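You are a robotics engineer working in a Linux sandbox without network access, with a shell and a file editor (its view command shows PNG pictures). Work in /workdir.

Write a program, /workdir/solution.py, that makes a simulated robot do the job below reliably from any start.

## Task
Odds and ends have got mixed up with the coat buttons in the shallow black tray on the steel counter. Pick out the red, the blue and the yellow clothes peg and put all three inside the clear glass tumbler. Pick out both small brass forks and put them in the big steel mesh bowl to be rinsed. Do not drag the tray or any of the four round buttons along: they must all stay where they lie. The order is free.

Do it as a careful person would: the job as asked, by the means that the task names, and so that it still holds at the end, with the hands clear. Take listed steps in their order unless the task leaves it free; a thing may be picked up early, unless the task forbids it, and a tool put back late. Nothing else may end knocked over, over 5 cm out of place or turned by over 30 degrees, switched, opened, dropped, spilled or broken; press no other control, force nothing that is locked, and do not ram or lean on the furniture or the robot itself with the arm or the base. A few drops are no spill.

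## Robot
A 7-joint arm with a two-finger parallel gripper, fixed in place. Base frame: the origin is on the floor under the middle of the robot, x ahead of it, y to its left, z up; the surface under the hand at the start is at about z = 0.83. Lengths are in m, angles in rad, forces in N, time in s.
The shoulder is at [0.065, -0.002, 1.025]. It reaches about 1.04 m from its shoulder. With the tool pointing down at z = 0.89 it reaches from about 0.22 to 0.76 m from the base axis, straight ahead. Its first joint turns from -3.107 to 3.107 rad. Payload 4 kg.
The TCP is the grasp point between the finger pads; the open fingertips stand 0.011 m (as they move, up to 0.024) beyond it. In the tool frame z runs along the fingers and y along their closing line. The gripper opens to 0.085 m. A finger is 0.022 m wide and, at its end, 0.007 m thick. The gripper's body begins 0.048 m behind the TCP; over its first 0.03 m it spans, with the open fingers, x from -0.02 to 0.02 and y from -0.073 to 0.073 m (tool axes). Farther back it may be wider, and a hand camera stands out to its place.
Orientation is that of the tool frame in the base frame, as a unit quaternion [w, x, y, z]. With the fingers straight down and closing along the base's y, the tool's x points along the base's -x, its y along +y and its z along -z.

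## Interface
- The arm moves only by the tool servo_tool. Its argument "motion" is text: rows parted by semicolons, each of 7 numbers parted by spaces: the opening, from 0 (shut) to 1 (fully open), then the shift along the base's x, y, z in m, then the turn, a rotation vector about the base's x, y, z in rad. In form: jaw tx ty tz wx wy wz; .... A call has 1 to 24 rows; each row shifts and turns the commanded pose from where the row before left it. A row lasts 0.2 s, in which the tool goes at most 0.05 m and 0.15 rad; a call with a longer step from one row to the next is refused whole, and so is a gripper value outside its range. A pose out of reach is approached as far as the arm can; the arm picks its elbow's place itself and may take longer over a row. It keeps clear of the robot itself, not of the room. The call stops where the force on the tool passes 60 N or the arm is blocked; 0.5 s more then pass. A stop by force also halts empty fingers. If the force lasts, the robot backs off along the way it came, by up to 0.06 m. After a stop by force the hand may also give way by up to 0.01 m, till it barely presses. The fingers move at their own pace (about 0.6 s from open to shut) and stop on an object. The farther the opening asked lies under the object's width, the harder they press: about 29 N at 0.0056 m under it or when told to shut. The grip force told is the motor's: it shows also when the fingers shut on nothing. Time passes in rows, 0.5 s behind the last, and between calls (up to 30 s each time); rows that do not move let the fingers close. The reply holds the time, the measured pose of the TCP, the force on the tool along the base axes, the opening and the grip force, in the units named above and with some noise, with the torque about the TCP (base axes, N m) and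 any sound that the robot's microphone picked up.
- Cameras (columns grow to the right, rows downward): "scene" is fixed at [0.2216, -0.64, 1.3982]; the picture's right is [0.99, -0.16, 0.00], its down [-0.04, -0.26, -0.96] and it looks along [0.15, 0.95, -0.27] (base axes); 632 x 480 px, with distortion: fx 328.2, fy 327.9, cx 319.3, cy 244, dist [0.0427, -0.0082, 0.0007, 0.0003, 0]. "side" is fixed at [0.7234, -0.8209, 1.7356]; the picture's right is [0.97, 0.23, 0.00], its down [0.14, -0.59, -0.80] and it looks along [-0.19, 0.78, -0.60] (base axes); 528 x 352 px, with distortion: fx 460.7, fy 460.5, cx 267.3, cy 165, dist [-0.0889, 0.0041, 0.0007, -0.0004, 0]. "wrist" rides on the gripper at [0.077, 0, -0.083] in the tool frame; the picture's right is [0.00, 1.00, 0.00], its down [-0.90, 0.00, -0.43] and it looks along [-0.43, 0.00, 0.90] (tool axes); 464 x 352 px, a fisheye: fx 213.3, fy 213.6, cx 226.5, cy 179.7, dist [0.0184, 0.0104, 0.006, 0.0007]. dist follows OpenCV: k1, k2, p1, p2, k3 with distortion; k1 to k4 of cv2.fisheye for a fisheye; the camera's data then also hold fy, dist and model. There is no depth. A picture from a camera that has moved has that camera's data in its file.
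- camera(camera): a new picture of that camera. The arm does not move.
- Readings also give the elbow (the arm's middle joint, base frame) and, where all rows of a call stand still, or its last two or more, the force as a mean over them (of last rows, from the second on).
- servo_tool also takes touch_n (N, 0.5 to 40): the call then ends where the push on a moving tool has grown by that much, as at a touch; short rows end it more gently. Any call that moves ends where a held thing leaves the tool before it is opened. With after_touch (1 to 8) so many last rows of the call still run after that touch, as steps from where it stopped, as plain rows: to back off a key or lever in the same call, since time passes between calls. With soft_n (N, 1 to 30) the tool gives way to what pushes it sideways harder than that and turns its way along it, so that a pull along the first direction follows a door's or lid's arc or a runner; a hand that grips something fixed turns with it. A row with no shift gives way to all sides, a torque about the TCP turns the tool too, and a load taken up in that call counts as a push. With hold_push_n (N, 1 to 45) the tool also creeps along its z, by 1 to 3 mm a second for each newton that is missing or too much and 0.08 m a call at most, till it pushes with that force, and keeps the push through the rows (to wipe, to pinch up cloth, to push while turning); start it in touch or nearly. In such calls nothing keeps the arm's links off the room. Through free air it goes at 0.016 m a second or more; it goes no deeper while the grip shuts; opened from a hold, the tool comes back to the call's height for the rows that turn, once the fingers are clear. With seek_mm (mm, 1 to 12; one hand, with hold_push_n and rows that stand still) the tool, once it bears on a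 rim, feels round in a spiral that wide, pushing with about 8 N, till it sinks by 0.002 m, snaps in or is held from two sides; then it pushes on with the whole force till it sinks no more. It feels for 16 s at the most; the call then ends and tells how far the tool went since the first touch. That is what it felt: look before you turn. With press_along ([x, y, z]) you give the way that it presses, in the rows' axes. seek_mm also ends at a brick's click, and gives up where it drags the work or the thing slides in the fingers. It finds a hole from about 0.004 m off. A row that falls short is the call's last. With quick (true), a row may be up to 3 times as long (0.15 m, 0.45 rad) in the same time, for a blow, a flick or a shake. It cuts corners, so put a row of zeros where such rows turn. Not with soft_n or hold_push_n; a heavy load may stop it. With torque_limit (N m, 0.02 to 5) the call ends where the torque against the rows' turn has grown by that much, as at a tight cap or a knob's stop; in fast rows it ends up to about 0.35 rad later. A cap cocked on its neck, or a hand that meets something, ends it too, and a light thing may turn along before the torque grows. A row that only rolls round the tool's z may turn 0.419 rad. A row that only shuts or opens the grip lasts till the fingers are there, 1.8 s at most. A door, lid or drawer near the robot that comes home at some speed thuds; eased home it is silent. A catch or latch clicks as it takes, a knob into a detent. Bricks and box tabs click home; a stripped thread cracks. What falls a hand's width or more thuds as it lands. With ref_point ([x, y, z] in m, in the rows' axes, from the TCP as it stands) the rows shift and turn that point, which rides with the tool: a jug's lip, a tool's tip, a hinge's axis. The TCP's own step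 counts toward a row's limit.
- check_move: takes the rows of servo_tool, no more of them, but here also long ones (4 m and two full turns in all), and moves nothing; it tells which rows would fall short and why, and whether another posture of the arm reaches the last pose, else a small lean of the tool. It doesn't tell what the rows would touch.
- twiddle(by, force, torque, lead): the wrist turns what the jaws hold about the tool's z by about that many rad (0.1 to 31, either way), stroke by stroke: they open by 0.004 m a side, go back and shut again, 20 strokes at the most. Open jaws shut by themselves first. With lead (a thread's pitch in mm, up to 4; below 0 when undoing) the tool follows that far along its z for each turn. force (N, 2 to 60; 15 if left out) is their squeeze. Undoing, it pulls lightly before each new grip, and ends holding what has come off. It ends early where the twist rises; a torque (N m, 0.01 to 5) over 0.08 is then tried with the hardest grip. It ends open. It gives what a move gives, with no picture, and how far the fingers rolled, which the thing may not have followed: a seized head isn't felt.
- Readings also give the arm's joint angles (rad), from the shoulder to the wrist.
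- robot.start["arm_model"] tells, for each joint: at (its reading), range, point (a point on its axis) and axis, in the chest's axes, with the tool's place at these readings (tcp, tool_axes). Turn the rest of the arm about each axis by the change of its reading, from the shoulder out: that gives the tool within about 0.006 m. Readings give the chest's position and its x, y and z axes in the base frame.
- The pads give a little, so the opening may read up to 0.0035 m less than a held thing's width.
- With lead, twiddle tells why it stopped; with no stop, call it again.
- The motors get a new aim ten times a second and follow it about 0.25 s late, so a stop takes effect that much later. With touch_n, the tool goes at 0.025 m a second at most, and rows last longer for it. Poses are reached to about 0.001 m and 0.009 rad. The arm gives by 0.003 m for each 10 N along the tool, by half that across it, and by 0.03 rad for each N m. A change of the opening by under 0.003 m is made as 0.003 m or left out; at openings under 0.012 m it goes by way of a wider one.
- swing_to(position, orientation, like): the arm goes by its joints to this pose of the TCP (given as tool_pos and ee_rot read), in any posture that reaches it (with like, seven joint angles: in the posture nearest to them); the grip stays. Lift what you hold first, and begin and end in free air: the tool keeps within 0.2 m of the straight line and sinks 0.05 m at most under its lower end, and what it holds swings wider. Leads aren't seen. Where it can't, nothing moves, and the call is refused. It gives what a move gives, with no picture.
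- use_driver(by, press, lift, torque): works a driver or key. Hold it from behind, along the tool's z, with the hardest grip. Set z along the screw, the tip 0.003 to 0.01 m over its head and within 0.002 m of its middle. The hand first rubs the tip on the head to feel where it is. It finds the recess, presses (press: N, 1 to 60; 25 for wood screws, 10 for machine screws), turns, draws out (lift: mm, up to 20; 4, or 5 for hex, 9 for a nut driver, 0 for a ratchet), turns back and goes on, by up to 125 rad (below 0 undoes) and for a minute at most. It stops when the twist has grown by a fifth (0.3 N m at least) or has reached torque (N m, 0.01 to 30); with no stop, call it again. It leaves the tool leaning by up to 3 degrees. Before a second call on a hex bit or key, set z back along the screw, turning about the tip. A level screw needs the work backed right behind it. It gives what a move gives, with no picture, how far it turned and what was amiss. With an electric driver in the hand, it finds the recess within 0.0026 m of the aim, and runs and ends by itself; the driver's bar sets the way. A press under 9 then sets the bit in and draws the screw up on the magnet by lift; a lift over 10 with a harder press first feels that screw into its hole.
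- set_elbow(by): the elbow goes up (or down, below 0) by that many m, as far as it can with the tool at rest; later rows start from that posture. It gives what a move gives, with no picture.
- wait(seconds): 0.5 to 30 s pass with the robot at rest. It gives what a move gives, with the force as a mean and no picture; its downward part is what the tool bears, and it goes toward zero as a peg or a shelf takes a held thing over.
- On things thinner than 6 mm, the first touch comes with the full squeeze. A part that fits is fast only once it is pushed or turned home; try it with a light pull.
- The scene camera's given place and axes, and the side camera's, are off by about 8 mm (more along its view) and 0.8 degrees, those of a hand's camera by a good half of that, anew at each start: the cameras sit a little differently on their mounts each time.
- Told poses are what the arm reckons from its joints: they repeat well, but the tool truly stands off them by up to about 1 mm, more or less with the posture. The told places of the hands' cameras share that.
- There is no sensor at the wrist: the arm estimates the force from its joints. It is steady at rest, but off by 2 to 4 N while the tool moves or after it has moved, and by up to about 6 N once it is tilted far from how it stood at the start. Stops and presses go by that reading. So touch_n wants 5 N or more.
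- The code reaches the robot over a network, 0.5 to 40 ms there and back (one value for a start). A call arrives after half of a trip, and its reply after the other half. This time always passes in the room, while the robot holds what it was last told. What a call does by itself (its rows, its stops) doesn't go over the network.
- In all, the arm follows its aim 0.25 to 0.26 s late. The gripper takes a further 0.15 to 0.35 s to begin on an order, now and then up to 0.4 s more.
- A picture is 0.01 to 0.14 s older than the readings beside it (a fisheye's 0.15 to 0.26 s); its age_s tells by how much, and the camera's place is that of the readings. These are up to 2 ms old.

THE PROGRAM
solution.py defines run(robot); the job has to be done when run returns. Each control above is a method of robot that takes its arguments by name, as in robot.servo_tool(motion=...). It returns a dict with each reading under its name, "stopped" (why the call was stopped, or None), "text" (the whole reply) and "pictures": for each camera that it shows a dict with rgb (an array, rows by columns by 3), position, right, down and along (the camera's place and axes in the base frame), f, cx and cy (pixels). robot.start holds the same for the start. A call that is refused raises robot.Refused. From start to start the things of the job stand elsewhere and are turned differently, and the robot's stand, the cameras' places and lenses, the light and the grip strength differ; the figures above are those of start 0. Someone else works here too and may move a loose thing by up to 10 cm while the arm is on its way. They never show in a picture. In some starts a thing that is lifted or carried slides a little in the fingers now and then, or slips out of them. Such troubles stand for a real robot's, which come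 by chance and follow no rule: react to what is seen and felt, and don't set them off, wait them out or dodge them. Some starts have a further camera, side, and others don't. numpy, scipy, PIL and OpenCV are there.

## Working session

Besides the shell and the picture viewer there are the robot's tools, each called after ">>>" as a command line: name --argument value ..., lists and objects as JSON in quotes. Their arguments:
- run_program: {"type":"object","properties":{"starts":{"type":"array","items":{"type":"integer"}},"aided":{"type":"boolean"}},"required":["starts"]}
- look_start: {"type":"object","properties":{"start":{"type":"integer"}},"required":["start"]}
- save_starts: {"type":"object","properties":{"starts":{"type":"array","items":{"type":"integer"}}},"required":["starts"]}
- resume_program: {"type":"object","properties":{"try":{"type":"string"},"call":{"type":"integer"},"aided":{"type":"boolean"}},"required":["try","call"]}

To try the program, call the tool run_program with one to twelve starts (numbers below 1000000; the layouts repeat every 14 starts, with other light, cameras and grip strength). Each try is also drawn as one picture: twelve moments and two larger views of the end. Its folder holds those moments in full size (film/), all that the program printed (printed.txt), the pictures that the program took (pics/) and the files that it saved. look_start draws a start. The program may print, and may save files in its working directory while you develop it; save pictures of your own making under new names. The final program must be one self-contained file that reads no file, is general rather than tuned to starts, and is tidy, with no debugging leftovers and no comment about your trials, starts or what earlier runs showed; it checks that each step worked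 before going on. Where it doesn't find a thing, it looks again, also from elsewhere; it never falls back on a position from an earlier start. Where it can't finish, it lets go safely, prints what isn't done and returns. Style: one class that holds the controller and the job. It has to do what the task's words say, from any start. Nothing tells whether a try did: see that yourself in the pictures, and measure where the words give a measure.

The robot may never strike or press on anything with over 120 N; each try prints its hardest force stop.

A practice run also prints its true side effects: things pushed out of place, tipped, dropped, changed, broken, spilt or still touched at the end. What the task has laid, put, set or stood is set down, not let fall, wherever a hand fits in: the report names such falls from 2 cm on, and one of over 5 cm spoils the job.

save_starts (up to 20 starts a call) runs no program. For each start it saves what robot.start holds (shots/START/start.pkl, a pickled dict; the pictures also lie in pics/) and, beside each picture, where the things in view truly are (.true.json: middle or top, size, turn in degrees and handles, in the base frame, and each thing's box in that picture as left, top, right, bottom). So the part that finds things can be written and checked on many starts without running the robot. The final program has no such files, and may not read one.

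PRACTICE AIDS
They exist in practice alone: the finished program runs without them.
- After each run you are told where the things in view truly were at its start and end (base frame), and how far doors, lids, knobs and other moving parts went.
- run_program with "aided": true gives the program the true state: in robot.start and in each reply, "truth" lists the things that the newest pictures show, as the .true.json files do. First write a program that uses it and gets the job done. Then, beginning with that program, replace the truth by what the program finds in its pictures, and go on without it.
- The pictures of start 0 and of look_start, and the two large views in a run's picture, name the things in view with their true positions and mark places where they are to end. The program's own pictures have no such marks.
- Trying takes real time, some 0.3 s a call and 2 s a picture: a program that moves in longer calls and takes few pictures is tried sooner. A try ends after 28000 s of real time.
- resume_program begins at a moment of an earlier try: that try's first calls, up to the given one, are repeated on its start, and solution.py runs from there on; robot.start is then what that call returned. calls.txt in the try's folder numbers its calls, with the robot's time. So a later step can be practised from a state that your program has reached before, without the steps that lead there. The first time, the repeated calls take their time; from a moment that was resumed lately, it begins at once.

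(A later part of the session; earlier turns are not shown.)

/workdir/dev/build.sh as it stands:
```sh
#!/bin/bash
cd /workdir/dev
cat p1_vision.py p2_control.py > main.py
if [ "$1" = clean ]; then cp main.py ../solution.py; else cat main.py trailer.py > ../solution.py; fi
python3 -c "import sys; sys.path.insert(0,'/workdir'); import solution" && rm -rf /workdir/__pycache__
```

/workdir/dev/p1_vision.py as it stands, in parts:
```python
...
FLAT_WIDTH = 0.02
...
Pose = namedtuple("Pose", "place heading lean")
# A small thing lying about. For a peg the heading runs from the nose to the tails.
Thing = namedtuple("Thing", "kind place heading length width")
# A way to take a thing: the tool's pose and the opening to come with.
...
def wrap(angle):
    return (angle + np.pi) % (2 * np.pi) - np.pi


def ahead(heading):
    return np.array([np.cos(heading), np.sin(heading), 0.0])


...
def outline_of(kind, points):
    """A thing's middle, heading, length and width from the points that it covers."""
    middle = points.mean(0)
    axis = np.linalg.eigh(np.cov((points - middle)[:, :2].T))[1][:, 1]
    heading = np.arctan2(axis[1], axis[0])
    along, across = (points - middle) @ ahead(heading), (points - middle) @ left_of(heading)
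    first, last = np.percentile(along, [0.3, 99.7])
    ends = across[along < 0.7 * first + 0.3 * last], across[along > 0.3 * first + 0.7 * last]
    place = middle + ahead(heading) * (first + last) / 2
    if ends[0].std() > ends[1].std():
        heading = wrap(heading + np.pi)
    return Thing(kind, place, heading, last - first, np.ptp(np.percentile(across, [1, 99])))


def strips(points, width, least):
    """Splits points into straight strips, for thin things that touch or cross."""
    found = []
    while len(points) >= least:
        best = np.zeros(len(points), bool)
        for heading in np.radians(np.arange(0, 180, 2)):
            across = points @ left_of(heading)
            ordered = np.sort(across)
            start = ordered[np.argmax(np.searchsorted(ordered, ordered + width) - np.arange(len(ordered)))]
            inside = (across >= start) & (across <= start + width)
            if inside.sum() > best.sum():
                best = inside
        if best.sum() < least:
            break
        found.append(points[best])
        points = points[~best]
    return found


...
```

```bash
cd /workdir/dev && sed -n 1,300p p2_control.py
```

```text
# ---------------------------------------------------------------- the controller and the job

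class Sorter:
    """Moves the arm among the things it has seen, and does the job with it."""

    def __init__(self, robot):
        self.robot = robot
        self.troubles = (Setback, robot.Refused)
        self.reading = robot.start
        self.opening = self.parted = FULL_OPENING
        self.mount = np.zeros(6)
        self.counter = COUNTER_Z
        self.floor_errors = [0.0]
        self.tray = self.bowl = self.glass = None
        self.surveyed = False
        self.lying, self.in_bowl, self.in_glass = [], [], {}
        self.held = self.held_ends = None
        self.attempts = Counter()

    # ---- sensing

    def frame(self):
        """Measured place and axes of the tool."""
        quaternion = np.roll(self.reading["ee_rot"], -1)
        return np.array(self.reading["tool_pos"]), Rotation.from_quat(quaternion).as_matrix()

    def pose(self):
        place, axes = self.frame()
        lean = np.cross(axes[:, 2], UP) / np.sinc(np.arccos(np.clip(-axes[2, 2], -1, 1)) / np.pi)
        return Pose(place, azimuth(spin(-lean) @ axes[:, 0]), lean)

    def note(self, reading):
        """Takes in a reply, and notices if the held thing is gone."""
        self.reading = reading
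        if self.held and (reading["gripper_width"] < 0.002 or "left the tool" in (reading["stopped"] or "")):
            self.held = None
            raise Setback("it slipped out of the fingers")

    def look(self):
        """A view from the hand camera, with the fingers marked as unseen."""
        view = remounted(develop(self.robot.camera(camera="wrist")["pictures"]["wrist"]), self.mount)
        place, axes = self.frame()
        for block in hand_blocks(self.reading["gripper_width"])[:7]:
            corners = project(view, block.reshape(-1, 3) @ axes.T + place)
            cv2.fillConvexPoly(view["seen"], cv2.convexHull(corners.astype(np.int32)), 0)
        return view

    # ---- what is in the way

    def relief(self, points, skip, berth):
        """The height at each of the points that the hand has to stay above."""
        along, across = in_frame(self.tray, points)
        beyond = outside(self.tray, points)
        height = np.full(len(points), CLUTTER)
        if self.glass is not None:
            for place, reach in ((self.tray.place, 0.2), (self.glass, 0.09), (self.bowl, 0.17)):
                depth, side = in_frame(self.tray, place)
                height[(np.abs(across - side) < reach) & (along < depth + reach)] = 0
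        if skip is not None and outside(self.tray, skip.place) > 0:
            height[gap(points, skip.place) < 0.11] = 0
        height[beyond < 0.006] = TRAY_RIM + 0.003
        height[beyond < -TRAY_WALL - berth] = TRAY_FLOOR
        height[along > TRAY_HALF[0] + 0.025] = SHELVES
        if self.bowl is not None:
            radius = gap(points, self.bowl)
            wall = np.interp(radius, *zip(*BOWL_WALL))
            height = np.where(radius < BOWL_RADIUS + 0.006, wall, height)
        if self.glass is not None:
            height[gap(points, self.glass) < GLASS_RADIUS + 0.008] = GLASS_RIM + 0.003
        height += self.counter
        for thing in self.lying + self.in_bowl:
            if thing is not skip:
                under = outside(thing, points) < berth
                height[under] = np.maximum(height[under], floor_under(thing) + THICKNESS[thing.kind] + 0.001)
        return height

    def clearance(self, pose, points, skip=None, berth=BERTH):
        """How far points in tool axes stay above everything but skip, at this pose."""
        points = points @ axes_of(pose).T + pose.place
        return (points[:, 2] - self.relief(points, skip, berth)).min()

    def clear(self, poses, opening, skip=None, berth=BERTH):
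        """Those of the poses at which the hand can open so far, and shut, without touching."""
        points = np.concatenate([hand_points(opening), hand_points(0.0)])
        return [pose for pose in poses if self.clearance(pose, points, skip, berth) >= 0]

    # ---- moving

    def rows(self, poses):
        """The rows of a motion from where the tool stands through the poses."""
        place, axes = self.frame()
        rows = []
        for pose in poses:
            row = [self.opening / FULL_OPENING, *(pose.place - place), *spin_vector(axes_of(pose) @ axes.T)]
            rows.append(" ".join(f"{value:.5f}" for value in row))
            place, axes = pose.place, axes_of(pose)
        return rows

    def servo(self, poses, **guards):
        """Runs through the poses, one a row, and comes to rest; gives the reason if it is stopped."""
        rows = self.rows(poses + poses[-1:])
        for first in range(0, len(rows), 24):
            self.note(self.robot.servo_tool(motion=";".join(rows[first:first + 24]), **guards))
            if self.reading["stopped"]:
                return self.reading["stopped"]
        return None

    def move(self, poses):
        stopped = self.servo(poses)
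        if stopped:
            raise Setback(f"the move was stopped: {stopped}")
        if np.linalg.norm(self.pose().place - poses[-1].place) > 0.01:
            raise Setback("the move fell short")

    def rise(self, by):
        self.move(line(self.pose(), raised(self.pose(), by), 0.015))

    def lower(self, goal, past=0.0):
        """Goes down to goal, or creeps so far past it, unless it touches; gives the height left."""
        start = self.pose()
        goal = goal._replace(heading=start.heading + wrap(goal.heading - start.heading))
        near = raised(goal, min(0.005, start.place[2] - goal.place[2]))
        self.servo(line(start, near, 0.02) + line(near, raised(goal, -past), 0.0012), touch_n=TOUCH)
        return self.pose().place[2] - goal.place[2]

    def grip(self, opening):
        self.opening = opening
        self.note(self.robot.servo_tool(motion=f"{opening / FULL_OPENING:.5f} 0 0 0 0 0 0"))

    def release(self):
        """Parts the fingers and lifts them clear."""
        self.held = None
        self.grip(max(self.opening, self.parted))
        if self.pose().place[2] < self.counter + 0.2:
            self.rise(HOVER)

    def within_reach(self, poses):
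        rows = self.rows(poses[::-len(poses) // 24][::-1])
        return "would fall short" not in self.robot.check_move(motion=";".join(rows))["text"]

    def route(self, goal, hover):
        """Poses up, across and down to hover above goal, if the arm can go on from there to goal."""
        start = self.pose()
        points = hand_points(max(self.opening, self.reading["gripper_width"]))
        if self.held:
            points = np.concatenate([points, np.linspace(*self.held_ends, 8)])
        short = wrap(goal.heading - start.heading)
        for turn in (short, short - np.copysign(2 * np.pi, short))[:1 + (abs(short) > 1)]:
            end = raised(goal, hover)._replace(heading=start.heading + turn)
            lacks = [(pose.place[2], HEADROOM - self.clearance(pose, points)) for pose in line(start, end, 0.015)]
            cruise = max([z + lack for z, lack in lacks if lack > 0], default=0)
            up, over = (raised(pose, max(cruise - pose.place[2], 0)) for pose in (start, end))
            poses = line(start, up, 0.02) + [up] + line(up, over) + [over] + line(over, end, 0.02)
            if cruise < self.counter + HIGHEST and self.within_reach(poses + line(end, raised(end, -hover))):
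                return poses
        return None

    def approach(self, goals, hover=0.0):
        """Goes to hover above the first of the goals that is within reach, and gives it."""
        for afresh in (False, True):
            if afresh and goals:
                self.swing_over(self.tray.place)
            for goal in goals[:20]:
                poses = self.route(goal, hover)
                if poses:
                    self.move(poses)
                    return goal
        raise Setback("there is no clear way within reach")

    def swing_over(self, place):
        """Brings the hand high over place with the arm in its plain posture."""
        way = azimuth(place)
        pose = pose_with(CAMERA_PLACE, at_height(place, self.counter + 0.44) - 0.05 * ahead(way), way, CAMERA_PITCH)
        start = self.pose()
        if start.place[2] < pose.place[2] - 0.02:
            up = raised(start, max(self.counter + 0.2 - start.place[2], 0))
            inward = Pose(at_height((start.place + pose.place) / 2, pose.place[2]), start.heading, start.lean / 3)
            self.servo(line(start, up, 0.02) + line(up, inward, 0.02))
            if self.pose().place[2] < self.counter + CLUTTER + FINGER_TIP:
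                raise Setback("the hand could not be raised")
        quaternion = np.roll(Rotation.from_matrix(axes_of(pose)).as_quat(), 1)
        self.note(self.robot.swing_to(position=pose.place.tolist(), orientation=quaternion.tolist(),
                                      like=[float(way), *PLAIN_POSTURE]))
        self.move([self.pose()])

    def look_from(self, place, height, turn=0.0, tilt=CAMERA_PITCH):
        """A view with the camera at a height over place; turn counts from the tray's heading."""
        if not self.held:
            self.opening = FULL_OPENING
        poses = [pose_with(CAMERA_PLACE, at_height(place, self.counter + height + more),
                           self.tray.heading + turn + aside, tilt + lean)
                 for more in (0, 0.04, 0.08) for lean in (0, 0.25) for aside in (0, -0.5, 0.5)]
        self.approach(self.clear(poses, self.opening))
        return self.look()

    # ---- finding things

    def near_tray(self, along, across):
        return self.tray.place + along * ahead(self.tray.heading) + across * left_of(self.tray.heading)

    def survey(self):
        """Finds the tray, calibrates the hand camera over it, and finds the bowl and the tumbler."""
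        self.mount, self.counter = np.zeros(6), COUNTER_Z
        self.find_tray()
        views = [self.look_from(self.near_tray(along, across), height, turn, tilt)
                 for along, across, height, turn, tilt in TRAY_VIEWS]
        self.mount, self.counter = calibrate(views, self.tray, self.counter)
        views = [remounted(view, self.mount) for view in views]
        self.tray = fit_tray(views, self.tray.place, self.counter)[0]
        self.find_vessels(views)
        self.surveyed = True

    def find_tray(self):
        fixed = [develop(picture) for name, picture in self.robot.start["pictures"].items() if name != "wrist"]
        around = [0.55 * ahead(way) for way in (0, -0.7, 0.7, -1.4, 1.4)]
        for place in tray_candidates(fixed, self.counter)[:1] + around:
            try:
                self.swing_over(place)
            except self.robot.Refused:
                continue
            view = self.look()
            for centre in [place] + tray_candidates([view], self.counter):
                tray, quality = fit_tray([view], centre, self.counter)
                if quality > 0.25:
                    self.tray = tray
                    return
        raise Setback("the tray was not found")

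    def find_vessels(self, views):
        """Looks on both sides of the tray for the bowl and the tumbler, and then into each of them."""
        places = square_grid(self.tray.place, 0.5, 0.004)
        along, across = in_frame(self.tray, places)
        beside = (outside(self.tray, places) > 0.015) & (along > -0.2) & (along < 0.15)
        for depth, height in ((-0.05, 0.35), (0.04, 0.31), (-0.12, 0.31)):
            views += [self.look_from(self.near_tray(depth, side), height, tilt=0.3) for side in (0.22, -0.2)]
            bowls = find_round(views[-2:], bowl_support, places, self.counter, 2, beside & (np.abs(across) < 0.44))
            if any(self.inspect_bowl(place) for place, score in bowls if score > 0.15):
                free = beside & (np.abs(across) < 0.37) & (gap(places, self.bowl) > BOWL_RADIUS)
                glasses = find_round(views, glass_support, places, self.counter, 2, free)
                if any(self.inspect_glass(place) for place, score in glasses if score > 0.7 * glasses[0][1]):
                    return
        raise Setback("the bowl and the tumbler were not both found")

    def sight(self, view, support, place, within):
        """Where the view best shows the bowl or the tumbler within a distance of place, and how well."""
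        places = square_grid(place, within, 0.003)
        return find_round([view], support, places, self.counter, 1, gap(places, place) <= within)[0]

    def still_at(self, view, support, place):
        """The place of the bowl or the tumbler, unless the view shows that it has left place."""
        (found, score), (_, best) = (self.sight(view, support, place, within) for within in (0.01, 0.12))
        return found if score > max(0.12, 0.75 * best) and gap(found, place) < 0.014 else None

    def look_into(self, support, place, height, turn, tilt):
        """The place of a vessel near place and a view from straight above it, if there is one."""
        for _ in range(4):
            view = self.look_from(place, height, turn + 0.6 * wrap(azimuth(place) - self.tray.heading), tilt)
            found, score = self.sight(view, support, place, 0.125)
            if gap(found, place) < 0.012 and score > 0.21:
                return found, view
            if gap(found, place) < 0.012 or score < 0.15:
                break
            place = found
        return None, None

    def inspect_glass(self, place, turn=0.0):
        """Notes where the tumbler is and what it holds; tells whether it was found near place."""
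        found, view = self.look_into(glass_support, place, 0.29, turn, 0.15)
        if view:
            self.glass = found
            self.in_glass.update((kind, points) for kind, points in pegs_within(view, found).items()
                                 if not self.held or kind != self.held.kind)
        return bool(view)

    def inspect_bowl(self, place, turn=0.0):
        """Notes where the bowl is and what it holds; tells whether it was found near place."""
        found, view = self.look_into(bowl_support, place, 0.31, turn, 0.3)
        if view:
            self.bowl = found
            forks = find_things(view, "brass", found, 0.14, self.counter + BOWL_FLOOR, 0.7)
            if not self.held:
                self.in_bowl = [fork for fork in forks if gap(fork.place, found) < 0.11]
        return bool(view)

    def check_glass(self, turn=0.0):
        if not self.inspect_glass(self.glass, turn):
            self.surveyed = False
            raise Setback("the tumbler is not where it was")

    def check_bowl(self, turn=0.0):
        if not self.inspect_bowl(self.bowl, turn):
            self.surveyed = False
            raise Setback("the bowl is not where it was")

    def inspect_tray(self, turn=0.0):
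        """Notes what lies in the tray."""
        view = self.look_from(self.near_tray(-0.03, 0), 0.32, turn)
        tray, quality = fit_tray([view], self.tray.place, self.counter)
```

```bash
cd /workdir/dev && sed -n 300,580p p2_control.py; cat trailer.py; cat test_drop.py
```

```text
        tray, quality = fit_tray([view], self.tray.place, self.counter)
        if quality > 0.25 and gap(tray.place, self.tray.place) > 0.01:
            self.tray = tray
        floor = self.counter + TRAY_FLOOR
        things = [thing for kind in KINDS for thing in find_things(view, kind, self.tray.place, 0.24, floor)]
        self.lying = [thing for thing in things + find_buttons(view, self.tray, self.counter)
                      if outside(self.tray, thing.place) < 0]
        _, shoulder, swivel = self.reading["joint angles"][:3]
        if shoulder < 0 or abs(swivel) > 0.8:
            self.swing_over(self.tray.place)

    def strays_near(self, place, kinds):
        """Things of the kinds that a view from above place shows on the counter."""
        try:
            view = self.look_from(place, 0.31, wrap(azimuth(place) - self.tray.heading), 0.3)
        except Setback:
            return []
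        things = [thing for kind in kinds for thing in find_things(view, kind, place, 0.26, self.counter, 0.85)]
        return [thing for thing in things if outside(self.tray, thing.place) > 0
                and gap(thing.place, self.glass) > GLASS_RADIUS and gap(thing.place, self.bowl) > 0.11]

    def find_stray(self, kinds):
        """A thing of one of the kinds that lies near the tray, on whose place several views agree."""
        earlier = []
        for along, across in SEARCH_VIEWS:
            things = self.strays_near(self.near_tray(along, across), kinds)
            for thing, other in product(things, earlier):
                if other.kind == thing.kind and gap(other.place, thing.place) < 0.015:
                    return min(self.strays_near(thing.place, [thing.kind]), default=thing,
                               key=lambda stray: gap(stray.place, thing.place))
            earlier += things
        return None

    # ---- picking and placing

    def top_grasps(self, thing):
        """For each way of holding the hand its best clear grasp from above; the best of these first."""
        holds, leans = (STICK_HOLDS, STICK_LEANS) if thing.width < FLAT_WIDTH else (PEG_HOLDS, PEG_LEANS)
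        holds = [hold for hold in holds if abs(hold[1]) < thing.length / 2]
        flips = [(0.1 * abs(wrap(thing.heading + flip - azimuth(thing.place))), flip) for flip in (0, np.pi)]
        options = sorted(product(holds, leans, ROOMS, flips), key=lambda option: sum(choice[0] for choice in option))
        grasps = {}
        for (_, along, width), (_, tilt, roll), (_, play, berth), (_, flip) in options:
            along -= 0.5 * PAD_HALF * np.sign(tilt)
            place = at_height(thing.place + along * ahead(thing.heading), floor_under(thing) + 0.001)
            pose = rolled(pinch_at(place, thing.heading + flip, tilt * np.cos(flip)), place, roll, width + play)
            if (tilt, roll, flip) not in grasps and self.clear([pose], width + play, thing, berth):
                grasps[tilt, roll, flip] = Grasp(pose, width + play)
        return list(grasps.values())

    def nose_grasps(self, peg):
        """Grasps with the hand tilted, so that the peg sticks out from the fingertips."""
        if abs(wrap(peg.heading - azimuth(peg.place))) > np.pi / 2:
            return []
        bite = at_height(peg.place + (BITE - PEG_LENGTH / 2) * ahead(peg.heading), floor_under(peg) + 0.001)
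        poses = [pinch_at(bite, peg.heading, tilt) for tilt in NOSE_TILTS]
        return [Grasp(pose, NOSE_OPENING) for pose in self.clear(poses, NOSE_OPENING, peg)]

    def hover_over(self, thing, planner):
        """Follows the thing till it is seen to lie under the fingers; gives it and its grasp."""
        self.opening = NOSE_OPENING
        for _ in range(5):
            grasps = planner(thing)
            goal = self.approach([grasp.pose for grasp in grasps], HOVER)
            grasp = next(grasp for grasp in grasps if grasp.pose is goal)
            seen = find_things(self.look(), thing.kind, thing.place, 0.17, floor_under(thing), 0.85)
            if not seen:
                raise Setback("it is not where it was")
            before, thing = thing, min(seen, key=lambda other: gap(other.place, thing.place))
            self.lying = [other for other in self.lying
                          if other is not before and gap(other.place, thing.place) > 0.005] + [thing]
            turn = wrap(thing.heading - before.heading)
            askew = abs(np.sin(turn) if thing.kind == "brass" else turn)
            if gap(thing.place, before.place) < 0.005 and askew < 0.1:
                return thing, grasp._replace(pose=carried(goal, before, thing))
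        raise Setback("it does not lie still")

    def settle_at(self, pose):
        """Lowers the fingers to just above the floor. Upright they feel for it; leaning they go by that."""
        error, upright = np.median(self.floor_errors), not pose.lean.any()
        left = self.lower(raised(pose, error + 0.001), 0.01 * upright)
        if self.reading["stopped"] and upright:
            self.floor_errors.append(error + left + 0.0025)
        if self.reading["stopped"] or upright:
            self.rise(0.0015)
        if left > 0.002:
            raise Setback("the fingers met something on the way down")

    def pick(self, thing, planner):
        """Takes the thing by one of the grasps that planner gives for it, and lifts it."""
        thing, grasp = self.hover_over(thing, planner)
        self.opening = self.parted = grasp.opening
        self.settle_at(grasp.pose)
        self.grip(0.0)
        if not 0.002 < self.reading["gripper_width"] < self.parted - 0.002:
            raise Setback("the fingers did not get hold of it")
        place, axes = self.frame()
        self.held, self.held_ends = thing, (ends_of(thing) - place) @ axes
        self.lying = [other for other in self.lying if other is not thing]
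        self.rise(HOVER)

    def level_pose(self, middle, heading):
        """The pose that lays the held thing level with its middle there, the hand at the heading."""
        first, last = self.held_ends
        tilt = np.arctan((last - first)[2] / (last - first)[0])
        tilt = tilt if abs(tilt) > 0.2 else 0.0
        place = pose_with((first + last) / 2, middle, heading, tilt).place
        pose = pinch_at(middle + (0.0015 - THICKNESS[self.held.kind] / 2) * UP, heading, tilt)
        return pose._replace(place=at_height(place, pose.place[2]))

    def set_down(self, goal):
        if self.lower(goal, 0.01) > 0.025:
            raise Setback("it met something on the way down")
        self.rise(0.0015)
        self.release()

    def lay_in_tray(self):
        """Sets the held thing down where the tray is free; a peg so that its nose can be got at."""
        z = self.counter + TRAY_FLOOR + THICKNESS[self.held.kind] / 2
        here, options = self.pose().place, []
        for turn, along, across in product((0, -0.4, 0.4, -0.8, 0.8, -1.5), range(-10, 11, 2), range(-8, 9, 2)):
            laid = self.held._replace(place=at_height(self.near_tray(along / 100, across / 100), z),
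                                      heading=self.tray.heading + turn)
            body = np.linspace(*ends_of(laid), 8)
            room = min([outside(other, body).min() for other in self.lying]
                       + [-outside(self.tray, body).max() - TRAY_WALL, 0.04])
            if room > PEG_TAILS / 2 + 0.004:
                tilts = len(self.nose_grasps(laid)) if laid.kind in PEGS else 0
                cost = 0.01 * abs(turn + 0.4) + 0.05 * gap(laid.place, here) - room - 0.03 * tilts
                options.append((cost, laid))
        spots = [laid for _, laid in sorted(options, key=lambda option: option[0])] + [self.held]
        flip = np.pi * (self.held_ends[1, 0] < self.held_ends[0, 0])
        goals = [self.level_pose(laid.place, laid.heading + flip) for laid in spots]
        self.set_down(self.approach(self.clear(goals, self.parted), HOVER))

    def bowl_fork(self, fork):
        """Takes a fork and lays it on the floor of the bowl."""
        self.pick(fork, self.top_grasps)
        for _ in range(4):
            way = self.pose().heading
            middle = at_height(self.bowl, self.counter + BOWL_FLOOR + FORK_THICK / 2)
            goals = [self.level_pose(middle + side * left_of(way + turn) - 0.005 * ahead(way + turn), way + turn)
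                     for turn in (0, 0.5, -0.5, 1, -1, 1.5, -1.5) for side in (0.025, -0.025, 0.04, -0.04, 0)]
            goal = self.approach(self.clear(goals, self.parted), BOWL_RIM + 0.02)
            if self.still_at(self.look(), bowl_support, self.bowl) is not None:
                self.set_down(goal)
                self.check_bowl()
                return
            self.check_bowl()
        raise Setback("the bowl does not stand still")

    def free_side(self, heading):
        """How crowded the best spot in the tumbler is for tails that face the heading, and its offset."""
        taken = np.concatenate([np.zeros((0, 3)), *self.in_glass.values()])
        reach = 0.003 if self.held.width < FLAT_WIDTH else 0.011
        spots = [Thing("tails", shift * ahead(heading), heading, PEG_THICK, PEG_TAILS)
                 for shift in np.linspace(-reach, reach, 5)]
        crowding = [np.exp(-np.maximum(outside(spot, taken), 0) / 0.003).sum() for spot in spots]
        return min(crowding), spots[np.argmin(crowding)].place

    def drop_poses(self):
        """Poses that hold the peg upright in the tumbler's mouth, the fingertips just over the rim."""
        nose, tails = self.held_ends
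        tilt = np.arctan2(*(tails - nose)[[2, 0]]) - UPRIGHT
        foot = at_height(self.glass, self.counter + GLASS_RIM - (0.035 if self.in_glass else 0.05))
        options = []
        for rank, heading in enumerate(azimuth(self.glass) + DROP_TURNS):
            pose = pose_with(tails, foot, heading, tilt)
            tips = pinch_at(at_height(self.glass, self.counter + GLASS_RIM + 0.004), heading, tilt)
            options.append((self.free_side(heading)[0] + 1.5 * rank, raised(pose, max(0, tips.place[2] - pose.place[2]))))
        return [pose for _, pose in sorted(options, key=lambda option: option[0])]

    def check_peg(self, view):
        """Makes sure that a peg that lay flat sticks out of the fingers as it did when it was taken."""
        if self.held.width < FLAT_WIDTH:
            return
        place, axes = self.frame()
        nose, tails = self.held_ends * [1, 0, 1] @ axes.T + place
        way = (tails - nose) / self.held.length
        lengths = [seen_length(view, self.held.kind, nose, way, axes[:, 1], slack) for slack in (0, 9)]
        if all(abs(length - self.held.length - 0.001) > 0.007 for length in lengths):
            raise Setback("the peg has slid in the fingers")

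    def enter_glass(self):
        """Lowers the held peg into the tumbler; tells whether it is seen to hang in it."""
        goal = self.approach(self.clear(self.drop_poses(), self.parted), 0.065)
        view = self.look()
        self.check_peg(view)
        found = self.still_at(view, glass_support, self.glass)
        if found is None:
            return False
        left = self.lower(goal._replace(place=goal.place + found - self.glass + self.free_side(goal.heading)[1]))
        if left < 0.01 and self.still_at(self.look(), glass_support, found) is not None:
            return True
        self.rise(0.065 - left)
        return False

    def glass_peg(self, peg):
        """Takes a peg and lets it into the tumbler, or first lays it so that its nose can be taken."""
        if not any(self.route(grasp.pose, HOVER) for grasp in self.nose_grasps(peg)):
            self.pick(peg, self.top_grasps)
            self.lay_in_tray()
            return
        self.pick(peg, self.nose_grasps)
        self.check_peg(self.look())
        for _ in range(4):
            if self.enter_glass():
                self.release()
                self.check_glass()
                return
            self.check_glass()
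        raise Setback("the peg could not be let into the tumbler")

    def lay_below(self):
        self.set_down(raised(self.pose(), self.counter + FINGER_TIP - self.pose().place[2]))

    def let_go(self):
        """Empties the hand without letting anything fall."""
        for way in [self.lay_in_tray] * 3 + [self.lay_below] * 3:
            with suppress(*self.troubles):
                return way() if self.held else self.release()

    # ---- the job

    def missing(self):
        """The kinds of the things that have not been seen where they belong."""
        return [kind for kind in PEGS if kind not in self.in_glass] + ["brass"] * (FORKS - len(self.in_bowl))

    def worth_trying(self, kind):
        return kind in KINDS and self.attempts[kind] < MOST_ATTEMPTS

    def next_thing(self):
        """A thing that is still to be put away; for a missing one it looks again from elsewhere."""
        for turn in (0.0, 0.9, -0.9):
            self.inspect_tray(turn)
            wanted = [thing for thing in self.lying if self.worth_trying(thing.kind)]
            if wanted:
                return min(wanted, key=lambda thing: (self.attempts[thing.kind] // 4,
                                                      thing.kind in PEGS and not self.nose_grasps(thing)))
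            self.check_bowl(turn)
            self.check_glass(turn)
            kinds = [kind for kind in KINDS if kind in self.missing() and self.worth_trying(kind)]
            stray = self.find_stray(kinds) if kinds else None
            if stray or not kinds:
                return stray
        return None

    def work(self):
        for _ in range(MOST_STEPS):
            try:
                if not self.surveyed:
                    self.survey()
                thing = self.next_thing()
                if thing is None:
                    break
                self.attempts[thing.kind] += 1
                if thing.kind == "brass":
                    self.bowl_fork(thing)
                else:
                    self.in_glass.pop(thing.kind, None)
                    self.glass_peg(thing)
            except self.troubles as trouble:
                print(f"Setback: {trouble}"[:70])
                self.let_go()
                if self.held:
                    break
        for kind in self.missing():
            print("Not done:", "a fork is not in the bowl" if kind == "brass" else f"the {kind} peg is not in the tumbler")
        if not self.missing():
            print("Done.")


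def run(robot):
    Sorter(robot).work()


# ======== development trailer
import functools as _ft, pickle as _pk, traceback as _tb, time as _time
_log = None; _depth = [0]; _views = []; _truth = {}; _S = [None]
def _short(v):
    if isinstance(v, Pose): return 'P(%s %.0f %.0f)' % (_short(v.place), np.degrees(v.heading), np.degrees(-v.lean @ left_of(v.heading)))
    if isinstance(v, Grasp): return 'G(%s roll%.0f o%.0f)' % (_short(v.pose), np.degrees(v.pose.lean @ ahead(v.pose.heading)), v.opening * 1e3)
    if isinstance(v, Thing): return '%s(%s %.0f L%.0f W%.0f)' % (v.kind, _short(v.place), np.degrees(v.heading), v.length * 1e3, v.width * 1e3)
    if isinstance(v, np.ndarray): return '[' + ' '.join('%.4f' % a for a in v.ravel()) + ']' if v.size < 9 else 'arr'
    if isinstance(v, dict): return 'view%s' % v.get('n', '') if 'rgb' in v else str({k: len(p) for k, p in v.items()})
    if isinstance(v, (list, tuple)): return '(' + ', '.join(_short(a) for a in v[:(1 if isinstance(v[0] if v else 0, Pose) else 4)]) + (' ..%d' % len(v) if len(v) > 4 else '') + ')'
    if isinstance(v, (float, np.floating)): return '%.4f' % v
    if callable(v): return getattr(v, '__name__', 'f')
    if isinstance(v, Sorter): return ''
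    return str(v)
def _w(t): _log.write('  ' * _depth[0] + t + '\n'); _log.flush()
def _wrap(f, head=False):
    @_ft.wraps(f)
    def g(*a, **k):
        if head: _w('> %s %s' % (f.__name__, ' '.join(_short(x) for x in a))); _depth[0] += 1
        try: r = f(*a, **k)
        except Exception as e:
            if head: _depth[0] -= 1
            _w('! %s: %r' % (f.__name__, e)); raise
        if head: _depth[0] -= 1
        if not head: _w('%s %s -> %s' % (f.__name__, ' '.join(_short(x) for x in a if isinstance(x, (str, dict)) or callable(x)), _short(r)))
        elif r is not None: _w('< %s' % _short(r))
        return r
    return g
class _Robot:
    def __init__(s, r): s._r = r; s.start = r.start; s.Refused = r.Refused; s.n = 0
    def __getattr__(s, name):
        def call(**k):
            s.n += 1
            r = getattr(s._r, name)(**k)
            if name == 'check_move':
                'short' in r['text'] and _w('#%d check %s' % (s.n, r['text'][r['text'].find('('):][:70]))
            elif name != 'camera':
                extra = [l for l in r['text'].split('\n') if l.split(':')[0] not in ('t', 'tool_pos', 'ee_rot', 'wrist_force', 'wrist_torque', 'gripper_width', 'grip_force', 'joint angles', 'elbow', 'chest position', 'chest axes', "joints allow a turn about the tool's z of")]
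                _w('#%d %s%s t%.1f %s F%s w%.4f g%.0f q%s %s' % (s.n, name[:5], k.get('motion', '').count(';') + 1, r['t'], r['tool_pos'], np.round(r['wrist_force'], 1).tolist(), r['gripper_width'], r['grip_force'], np.round(r['joint angles'], 1).tolist(), ' '.join(e.replace('the force on the tool changed by as much as was asked', 'TOUCH').split('; the commanded')[0] for e in extra if not e.startswith('mean force'))[:200]))
            else:
                s.truth = r.get('truth', [])
                for t in s.truth:
                    if any(x in t['name'] for x in ('peg', 'fruit fork', 'tumbler', 'bowl', 'button')) and 'one arm' not in t['name']:
                        key = t['name'], tuple(t['centre']), t.get('tilt')
                        if key not in _truth:
                            _truth[key] = 1; _w('   T %s %s yaw %s tilt %s' % (t['name'], t['centre'], t.get('yaw'), t.get('tilt')))
            return r
        return call
_look = Sorter.look
def look(self):
    v = _look(self); v['n'] = self.robot.n
    _views.append(dict(n=self.robot.n, view=dict(v, rgb=(np.clip(v['rgb'], 0, 1) * 255).astype(np.uint8)), frame=self.frame(), width=self.reading['gripper_width'], held=self.held and (self.held.kind, self.held_ends), truth=self.robot.truth, glass=self.glass, bowl=self.bowl, tray=tuple(self.tray or ()), counter=self.counter, stack=[f.name for f in _tb.extract_stack() if f.name != 'g'][-5:-1]))
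    _w('#%d look' % self.robot.n)
    return v
Sorter.look = look
for _n, _f in list(vars(Sorter).items()):
    if callable(_f) and _n not in ('__init__', 'frame', 'pose', 'look', 'note', 'missing', 'worth_trying', 'free_side', 'level_pose', 'sight', 'peg_has_slid', 'look_into', 'check_glass', 'check_bowl', 'next_thing', 'relief', 'clearance', 'clear', 'servo', 'gripping', 'rows', 'within_reach', 'move', 'rise', 'grip', 'route', 'near_tray', 'upright_grasps', 'nose_grasps', 'drop_poses', 'look_from', 'work') and not _n.endswith(('_poses', '_grasps')):
        setattr(Sorter, _n, _wrap(_f, True))
for _n in ('tray_candidates', 'fit_tray', 'calibrate', 'find_things', 'find_round', 'pegs_within', 'seen_length'):
    if _n in globals(): globals()[_n] = _wrap(globals()[_n])
_run = run
def run(robot):
    global _log
    _log = open('debug.txt', 'w'); t0 = _time.process_time()
    try: _run(_Robot(robot))
    except Exception: _w(_tb.format_exc()); print(_tb.format_exc()[-400:])
    _w('cpu %.0f' % (_time.process_time() - t0))
    _pk.dump(_views, open('views.pkl', 'wb'))

_work0 = Sorter.work
def _work(self):
    self.survey()
    for kind, along, across, height, turn in DROPS:
        try:
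            self.inspect_tray()
            thing = next(t for t in self.lying if t.kind == kind)
            self.pick(thing, self.top_grasps if kind == 'brass' else self.nose_grasps)
            self.approach([self.level_pose(at_height(self.near_tray(along, across), self.counter + height), self.tray.heading + turn + more) for more in (0, -0.4, -0.8, 0.4)])
            self.release()
        except self.troubles as t:
            print('test', t); self.let_go()
    _w('TEST DROPS DONE')
    _work0(self)
Sorter.work = _work
```

```bash
cd /workdir/dev && python3 - <<'E'
s=open('p1_vision.py').read()
old=s[s.index('    place = middle + ahead(heading) * (first + last) / 2\n'):s.index('def strips(')]
new='''    place, width = middle + ahead(heading) * (first + last) / 2, np.ptp(np.percentile(across, [1, 99]))
    backwards = ahead(heading) @ place < 0 if width < FLAT_WIDTH else ends[0].std() > ends[1].std()
    return Thing(kind, place, wrap(heading + np.pi * backwards), last - first, width)


'''
s=s.replace(old,new)
s=s.replace('''# A small thing lying about. For a peg the heading runs from the nose to the tails.
''','''# A small thing lying about. For a peg that lies flat the heading runs from the nose to the tails;
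# for a stick it points away from the robot, and the near end counts as the nose.
''')
open('p1_vision.py','w').write(s)
E
grep -n "MOST_STEPS, MOST" p1_vision.py; ./build.sh; cat ../runs/026_start8/debug.txt | head -5; ls ../runs | tail -5; cat ../runs/026_start8/calls.txt | tail -3
```

```text
73:MOST_STEPS, MOST_ATTEMPTS = 30, 10
> survey 
  > find_tray 
    tray_candidates  -> ()
    > swing_over  [0.5500 0.0000 0.0000]
      #1 servo14 t135.7 [0.4458, -0.1929, 1.1625] F[-1.5, -0.6, -0.7] w0.0853 g0 q[-0.6, 0.2, -0.1, 1.3, -0.1, 1.5, 0.5] 
022_start7
023_start8
024_start8
025_start8
026_start8
319 503.5 s check_move
320 508.6 s servo_tool
321 508.6 s camera
```

>>> resume_program --try "023_start8" --call 72

```text
start 8: the program ran to its end; ended at 655 s after 369 calls; force stops 0; side effects: none; picture: runs/027_start8/film.png
truly, at the start (base frame, m): red clothes peg middle [0.404, -0.345, 0.839], turned -90.0 degrees; glass tumbler middle [0.345, -0.635, 0.885], turned 89.0 degrees; blue clothes peg middle [0.41, -0.441, 0.839], turned 0.0 degrees; yellow clothes peg middle [0.57, -0.346, 0.839], turned 0.0 degrees; brass fruit fork middle [0.575, -0.425, 0.836], turned -60.0 degrees; mesh rinsing bowl middle [0.465, -0.1, 0.893], turned -90.0 degrees; brass fruit fork middle [0.49, -0.385, 0.836], turned -90.0 degrees; grey coat button middle [0.375, -0.39, 0.837], turned -90.0 degrees; white coat button middle [0.455, -0.335, 0.837], turned -90.0 degrees; brown coat button middle [0.525, -0.435, 0.837], turned -90.0 degrees; green coat button middle [0.61, -0.385, 0.837], turned -90.0 degrees
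truly, at the end (base frame, m): 
truly, parts that move: red clothes peg one arm turns from 0 (shut) to 24 (open) degrees: -0 at the start, -0 to -0 on the way, -0 at the end; yellow clothes peg one arm turns from 0 (shut) to 24 (open) degrees: -0 at the start, -0 to -0 on the way, -0 at the end; blue clothes peg one arm turns from 0 (shut) to 24 (open) degrees: -0 at the start, -0 to -0 on the way, -0 at the end
Setback: there is no clear way within reach
Setback: there is no clear way within reach
Setback: there is no clear way within reach
Setback: there is no clear way within reach
Setback: there is no clear way within reach
Setback: there is no clear way within reach
Setback: there is no clear way within reach
Setback: there is no clear way within reach
Setback: there is no clear way within reach
Setback: there is no clear way within reach
Not done: the blue peg is not in the tumbler
```

```bash
cd /workdir && grep -nE "glass_peg|bowl_fork|pegs_within|^ *! |find_things.*(blue|yellow)" runs/027_start8/debug.txt | cut -c1-170 | head -70
```

```text
55:      pegs_within view28 -> {}
64:  find_things view31 blue -> (blue([0.3853 -0.6023 0.8392] -32 L69 W23))
65:  find_things view31 yellow -> (yellow([0.5404 -0.5306 0.8392] -23 L74 W14))
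67:> bowl_fork  brass([0.4905 -0.3840 0.8357] -90 L122 W12)
114:  find_things view51 blue -> (blue([0.3855 -0.6023 0.8392] -32 L69 W23))
115:  find_things view51 yellow -> (yellow([0.5406 -0.5306 0.8392] -23 L73 W14))
121:> bowl_fork  brass([0.5746 -0.3124 0.8357] -93 L131 W13)
173:  find_things view77 blue -> (blue([0.3855 -0.6017 0.8392] -32 L69 W24))
174:  find_things view77 yellow -> (yellow([0.5410 -0.5305 0.8392] -23 L72 W13))
176:> glass_peg  red([0.4096 -0.3428 0.8392] -90 L72 W26)
211:  find_things view93 blue -> (blue([0.3854 -0.6020 0.8392] -32 L69 W24))
212:  find_things view93 yellow -> (yellow([0.5410 -0.5308 0.8392] -23 L72 W13))
214:> glass_peg  red([0.4343 -0.4448 0.8392] -1 L72 W26)
264:    pegs_within view112 -> {'red': 209}
273:  find_things view115 blue -> (blue([0.3850 -0.6027 0.8392] -33 L69 W23))
274:  find_things view115 yellow -> (yellow([0.5408 -0.5313 0.8392] -23 L72 W13))
290:  pegs_within view121 -> {'red': 206}
298:    find_things view124 blue -> (blue([0.3850 -0.6027 0.8352] -37 L71 W24))
299:    find_things view124 yellow -> (yellow([0.5421 -0.5246 0.8352] -14 L85 W19))
306:    find_things view127 blue -> (blue([0.3826 -0.6009 0.8352] -35 L70 W21))
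307:    find_things view127 yellow -> (yellow([0.5376 -0.5227 0.8352] -14 L77 W21))
314:    find_things view130 blue -> (blue([0.3851 -0.6020 0.8352] -37 L71 W24))
317:> glass_peg  blue([0.3851 -0.6020 0.8352] -37 L71 W24)
321:      ! approach: Setback('there is no clear way within reach')
322:    ! hover_over: Setback('there is no clear way within reach')
323:  ! pick: Setback('there is no clear way within reach')
324:! glass_peg: Setback('there is no clear way within reach')
335:  find_things view134 blue -> (blue([0.3854 -0.6026 0.8392] -32 L69 W23))
336:  find_things view134 yellow -> (yellow([0.5394 -0.5305 0.8392] -23 L75 W13))
352:  pegs_within view140 -> {'red': 201}
360:    find_things view143 blue -> (blue([0.3848 -0.6028 0.8352] -37 L70 W24))
361:    find_things view143 yellow -> (yellow([0.5414 -0.5249 0.8352] -14 L85 W19))
368:    find_things view146 blue -> (blue([0.3824 -0.6016 0.8352] -37 L70 W21))
369:    find_things view146 yellow -> (yellow([0.5377 -0.5226 0.8352] -14 L77 W21))
376:    find_things view149 blue -> (blue([0.3848 -0.6020 0.8352] -37 L71 W24))
379:> glass_peg  blue([0.3848 -0.6020 0.8352] -37 L71 W24)
383:      ! approach: Setback('there is no clear way within reach')
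384:    ! hover_over: Setback('there is no clear way within reach')
385:  ! pick: Setback('there is no clear way within reach')
386:! glass_peg: Setback('there is no clear way within reach')
397:  find_things view153 blue -> (blue([0.3855 -0.6023 0.8392] -31 L69 W24))
398:  find_things view153 yellow -> (yellow([0.5399 -0.5304 0.8392] -22 L74 W14))
414:  pegs_within view159 -> {'red': 205}
422:    find_things view162 blue -> (blue([0.3850 -0.6030 0.8352] -37 L71 W24))
423:    find_things view162 yellow -> (yellow([0.5420 -0.5246 0.8352] -15 L86 W19))
430:    find_things view165 blue -> (blue([0.3817 -0.6014 0.8352] -36 L69 W21))
431:    find_things view165 yellow -> (yellow([0.5369 -0.5222 0.8352] -14 L77 W21))
438:    find_things view168 blue -> (blue([0.3846 -0.6020 0.8352] -37 L71 W24))
441:> glass_peg  blue([0.3846 -0.6020 0.8352] -37 L71 W24)
445:      ! approach: Setback('there is no clear way within reach')
446:    ! hover_over: Setback('there is no clear way within reach')
447:  ! pick: Setback('there is no clear way within reach')
448:! glass_peg: Setback('there is no clear way within reach')
459:  find_things view172 blue -> (blue([0.3855 -0.6023 0.8392] -32 L69 W23))
460:  find_things view172 yellow -> (yellow([0.5408 -0.5307 0.8392] -23 L73 W14))
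476:  pegs_within view178 -> {'red': 204}
484:    find_things view181 blue -> (blue([0.3851 -0.6027 0.8352] -37 L71 W24))
485:    find_things view181 yellow -> (yellow([0.5424 -0.5246 0.8352] -15 L85 W19))
492:    find_things view184 blue -> (blue([0.3824 -0.6008 0.8352] -36 L69 W21))
493:    find_things view184 yellow -> (yellow([0.5379 -0.5224 0.8352] -14 L77 W21))
500:    find_things view187 blue -> (blue([0.3848 -0.6018 0.8352] -37 L71 W24))
503:> glass_peg  blue([0.3848 -0.6018 0.8352] -37 L71 W24)
507:      ! approach: Setback('there is no clear way within reach')
508:    ! hover_over: Setback('there is no clear way within reach')
509:  ! pick: Setback('there is no clear way within reach')
510:! glass_peg: Setback('there is no clear way within reach')
521:  find_things view191 blue -> (blue([0.3853 -0.6024 0.8392] -33 L69 W23))
522:  find_things view191 yellow -> (yellow([0.5402 -0.5307 0.8392] -22 L74 W14))
538:  pegs_within view197 -> {'red': 208}
546:    find_things view200 blue -> (blue([0.3851 -0.6028 0.8352] -38 L70 W24))
```

View /workdir/runs/027_start8/film.png

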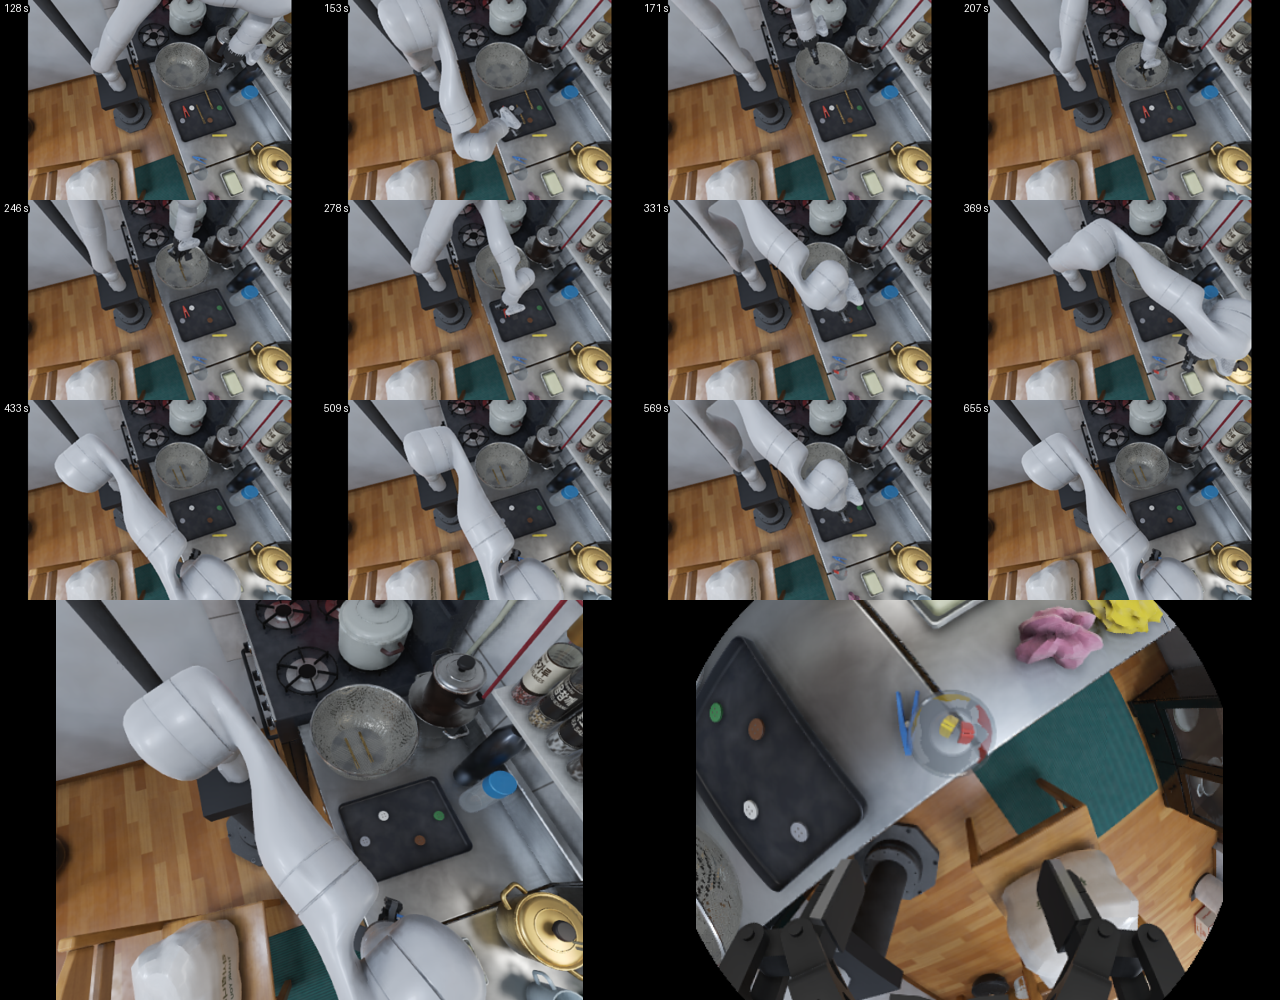

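>>> run_program --starts '[28]'

```text
start 28: the program ran to its end; ended at 266 s after 156 calls; force stops 0; side effects: fruit fork was dropped, not set down; brass fruit fork was let fall 6 cm into its place; picture: runs/028_start28/film.png
truly, at the start (base frame, m): red clothes peg middle [0.494, 0.077, 0.839], turned -45.0 degrees; glass tumbler middle [0.749, -0.06, 0.885], turned -44.0 degrees; blue clothes peg middle [0.567, 0.013, 0.839], turned 45.0 degrees; yellow clothes peg middle [0.613, 0.194, 0.839], turned 45.0 degrees; brass fruit fork middle [0.672, 0.142, 0.836], turned -15.0 degrees; mesh rinsing bowl middle [0.364, 0.294, 0.893], turned -45.0 degrees; brass fruit fork middle [0.583, 0.11, 0.836], turned -45.0 degrees; grey coat button middle [0.506, 0.025, 0.837], turned -45.0 degrees; white coat button middle [0.523, 0.12, 0.837], turned -45.0 degrees; brown coat button middle [0.643, 0.099, 0.837], turned -45.0 degrees; green coat button middle [0.668, 0.195, 0.837], turned -45.0 degrees; small brown pot lid middle [0.53, 0.474, 1.072], turned -45.0 degrees; small brown pot middle [0.53, 0.474, 1.006], turned -45.0 degrees; steel plate middle [0.53, 0.474, 0.961], turned -45.0 degrees; white stew pot lid middle [0.237, 0.647, 1.026], turned -40.0 degrees; back right burner knob middle [0.034, 0.279, 0.804], turned to 0.0 degrees (shut 0.0, open 160.0)
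truly, at the end (base frame, m): red clothes peg middle [0.75, -0.047, 0.871], turned -31.0 degrees; glass tumbler middle [0.75, -0.062, 0.885], turned -44.0 degrees; blue clothes peg middle [0.756, -0.069, 0.871], turned 150.0 degrees; yellow clothes peg middle [0.74, -0.057, 0.871], turned -36.0 degrees; brass fruit fork middle [0.365, 0.319, 0.839], turned -15.0 degrees; mesh rinsing bowl middle [0.364, 0.294, 0.893], turned -45.0 degrees; brass fruit fork middle [0.4, 0.336, 0.837], turned -44.0 degrees; grey coat button middle [0.506, 0.025, 0.837], turned -45.0 degrees; white coat button middle [0.523, 0.12, 0.837], turned -45.0 degrees; brown coat button middle [0.643, 0.099, 0.837], turned -45.0 degrees; green coat button middle [0.668, 0.195, 0.837], turned -45.0 degrees; yellow clothes peg one arm middle [0.738, -0.068, 0.872], turned to -0.0 degrees (shut 0.0, open 24.0); blue clothes peg one arm middle [0.75, -0.079, 0.873], turned to -0.0 degrees (shut 0.0, open 24.0); red clothes peg one arm middle [0.76, -0.053, 0.872], turned to -0.0 degrees (shut 0.0, open 24.0); dish soap block middle [0.834, -0.141, 0.848], turned -45.0 degrees; soap dish middle [0.834, -0.141, 0.838], turned -45.0 degrees
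truly, parts that move: back right burner knob turns from 0 (shut) to 160 (open) degrees: 0 at the start, 0 to 0 on the way, 0 at the end; red clothes peg one arm turns from 0 (shut) to 24 (open) degrees: -0 at the start, -0 to -0 on the way, -0 at the end; blue clothes peg one arm turns from 0 (shut) to 24 (open) degrees: -0 at the start, -0 to -0 on the way, -0 at the end; yellow clothes peg one arm turns from 0 (shut) to 24 (open) degrees: -0 at the start, -0 to -0 on the way, -0 at the end
Setback: it slipped out of the fingers
Done.
```

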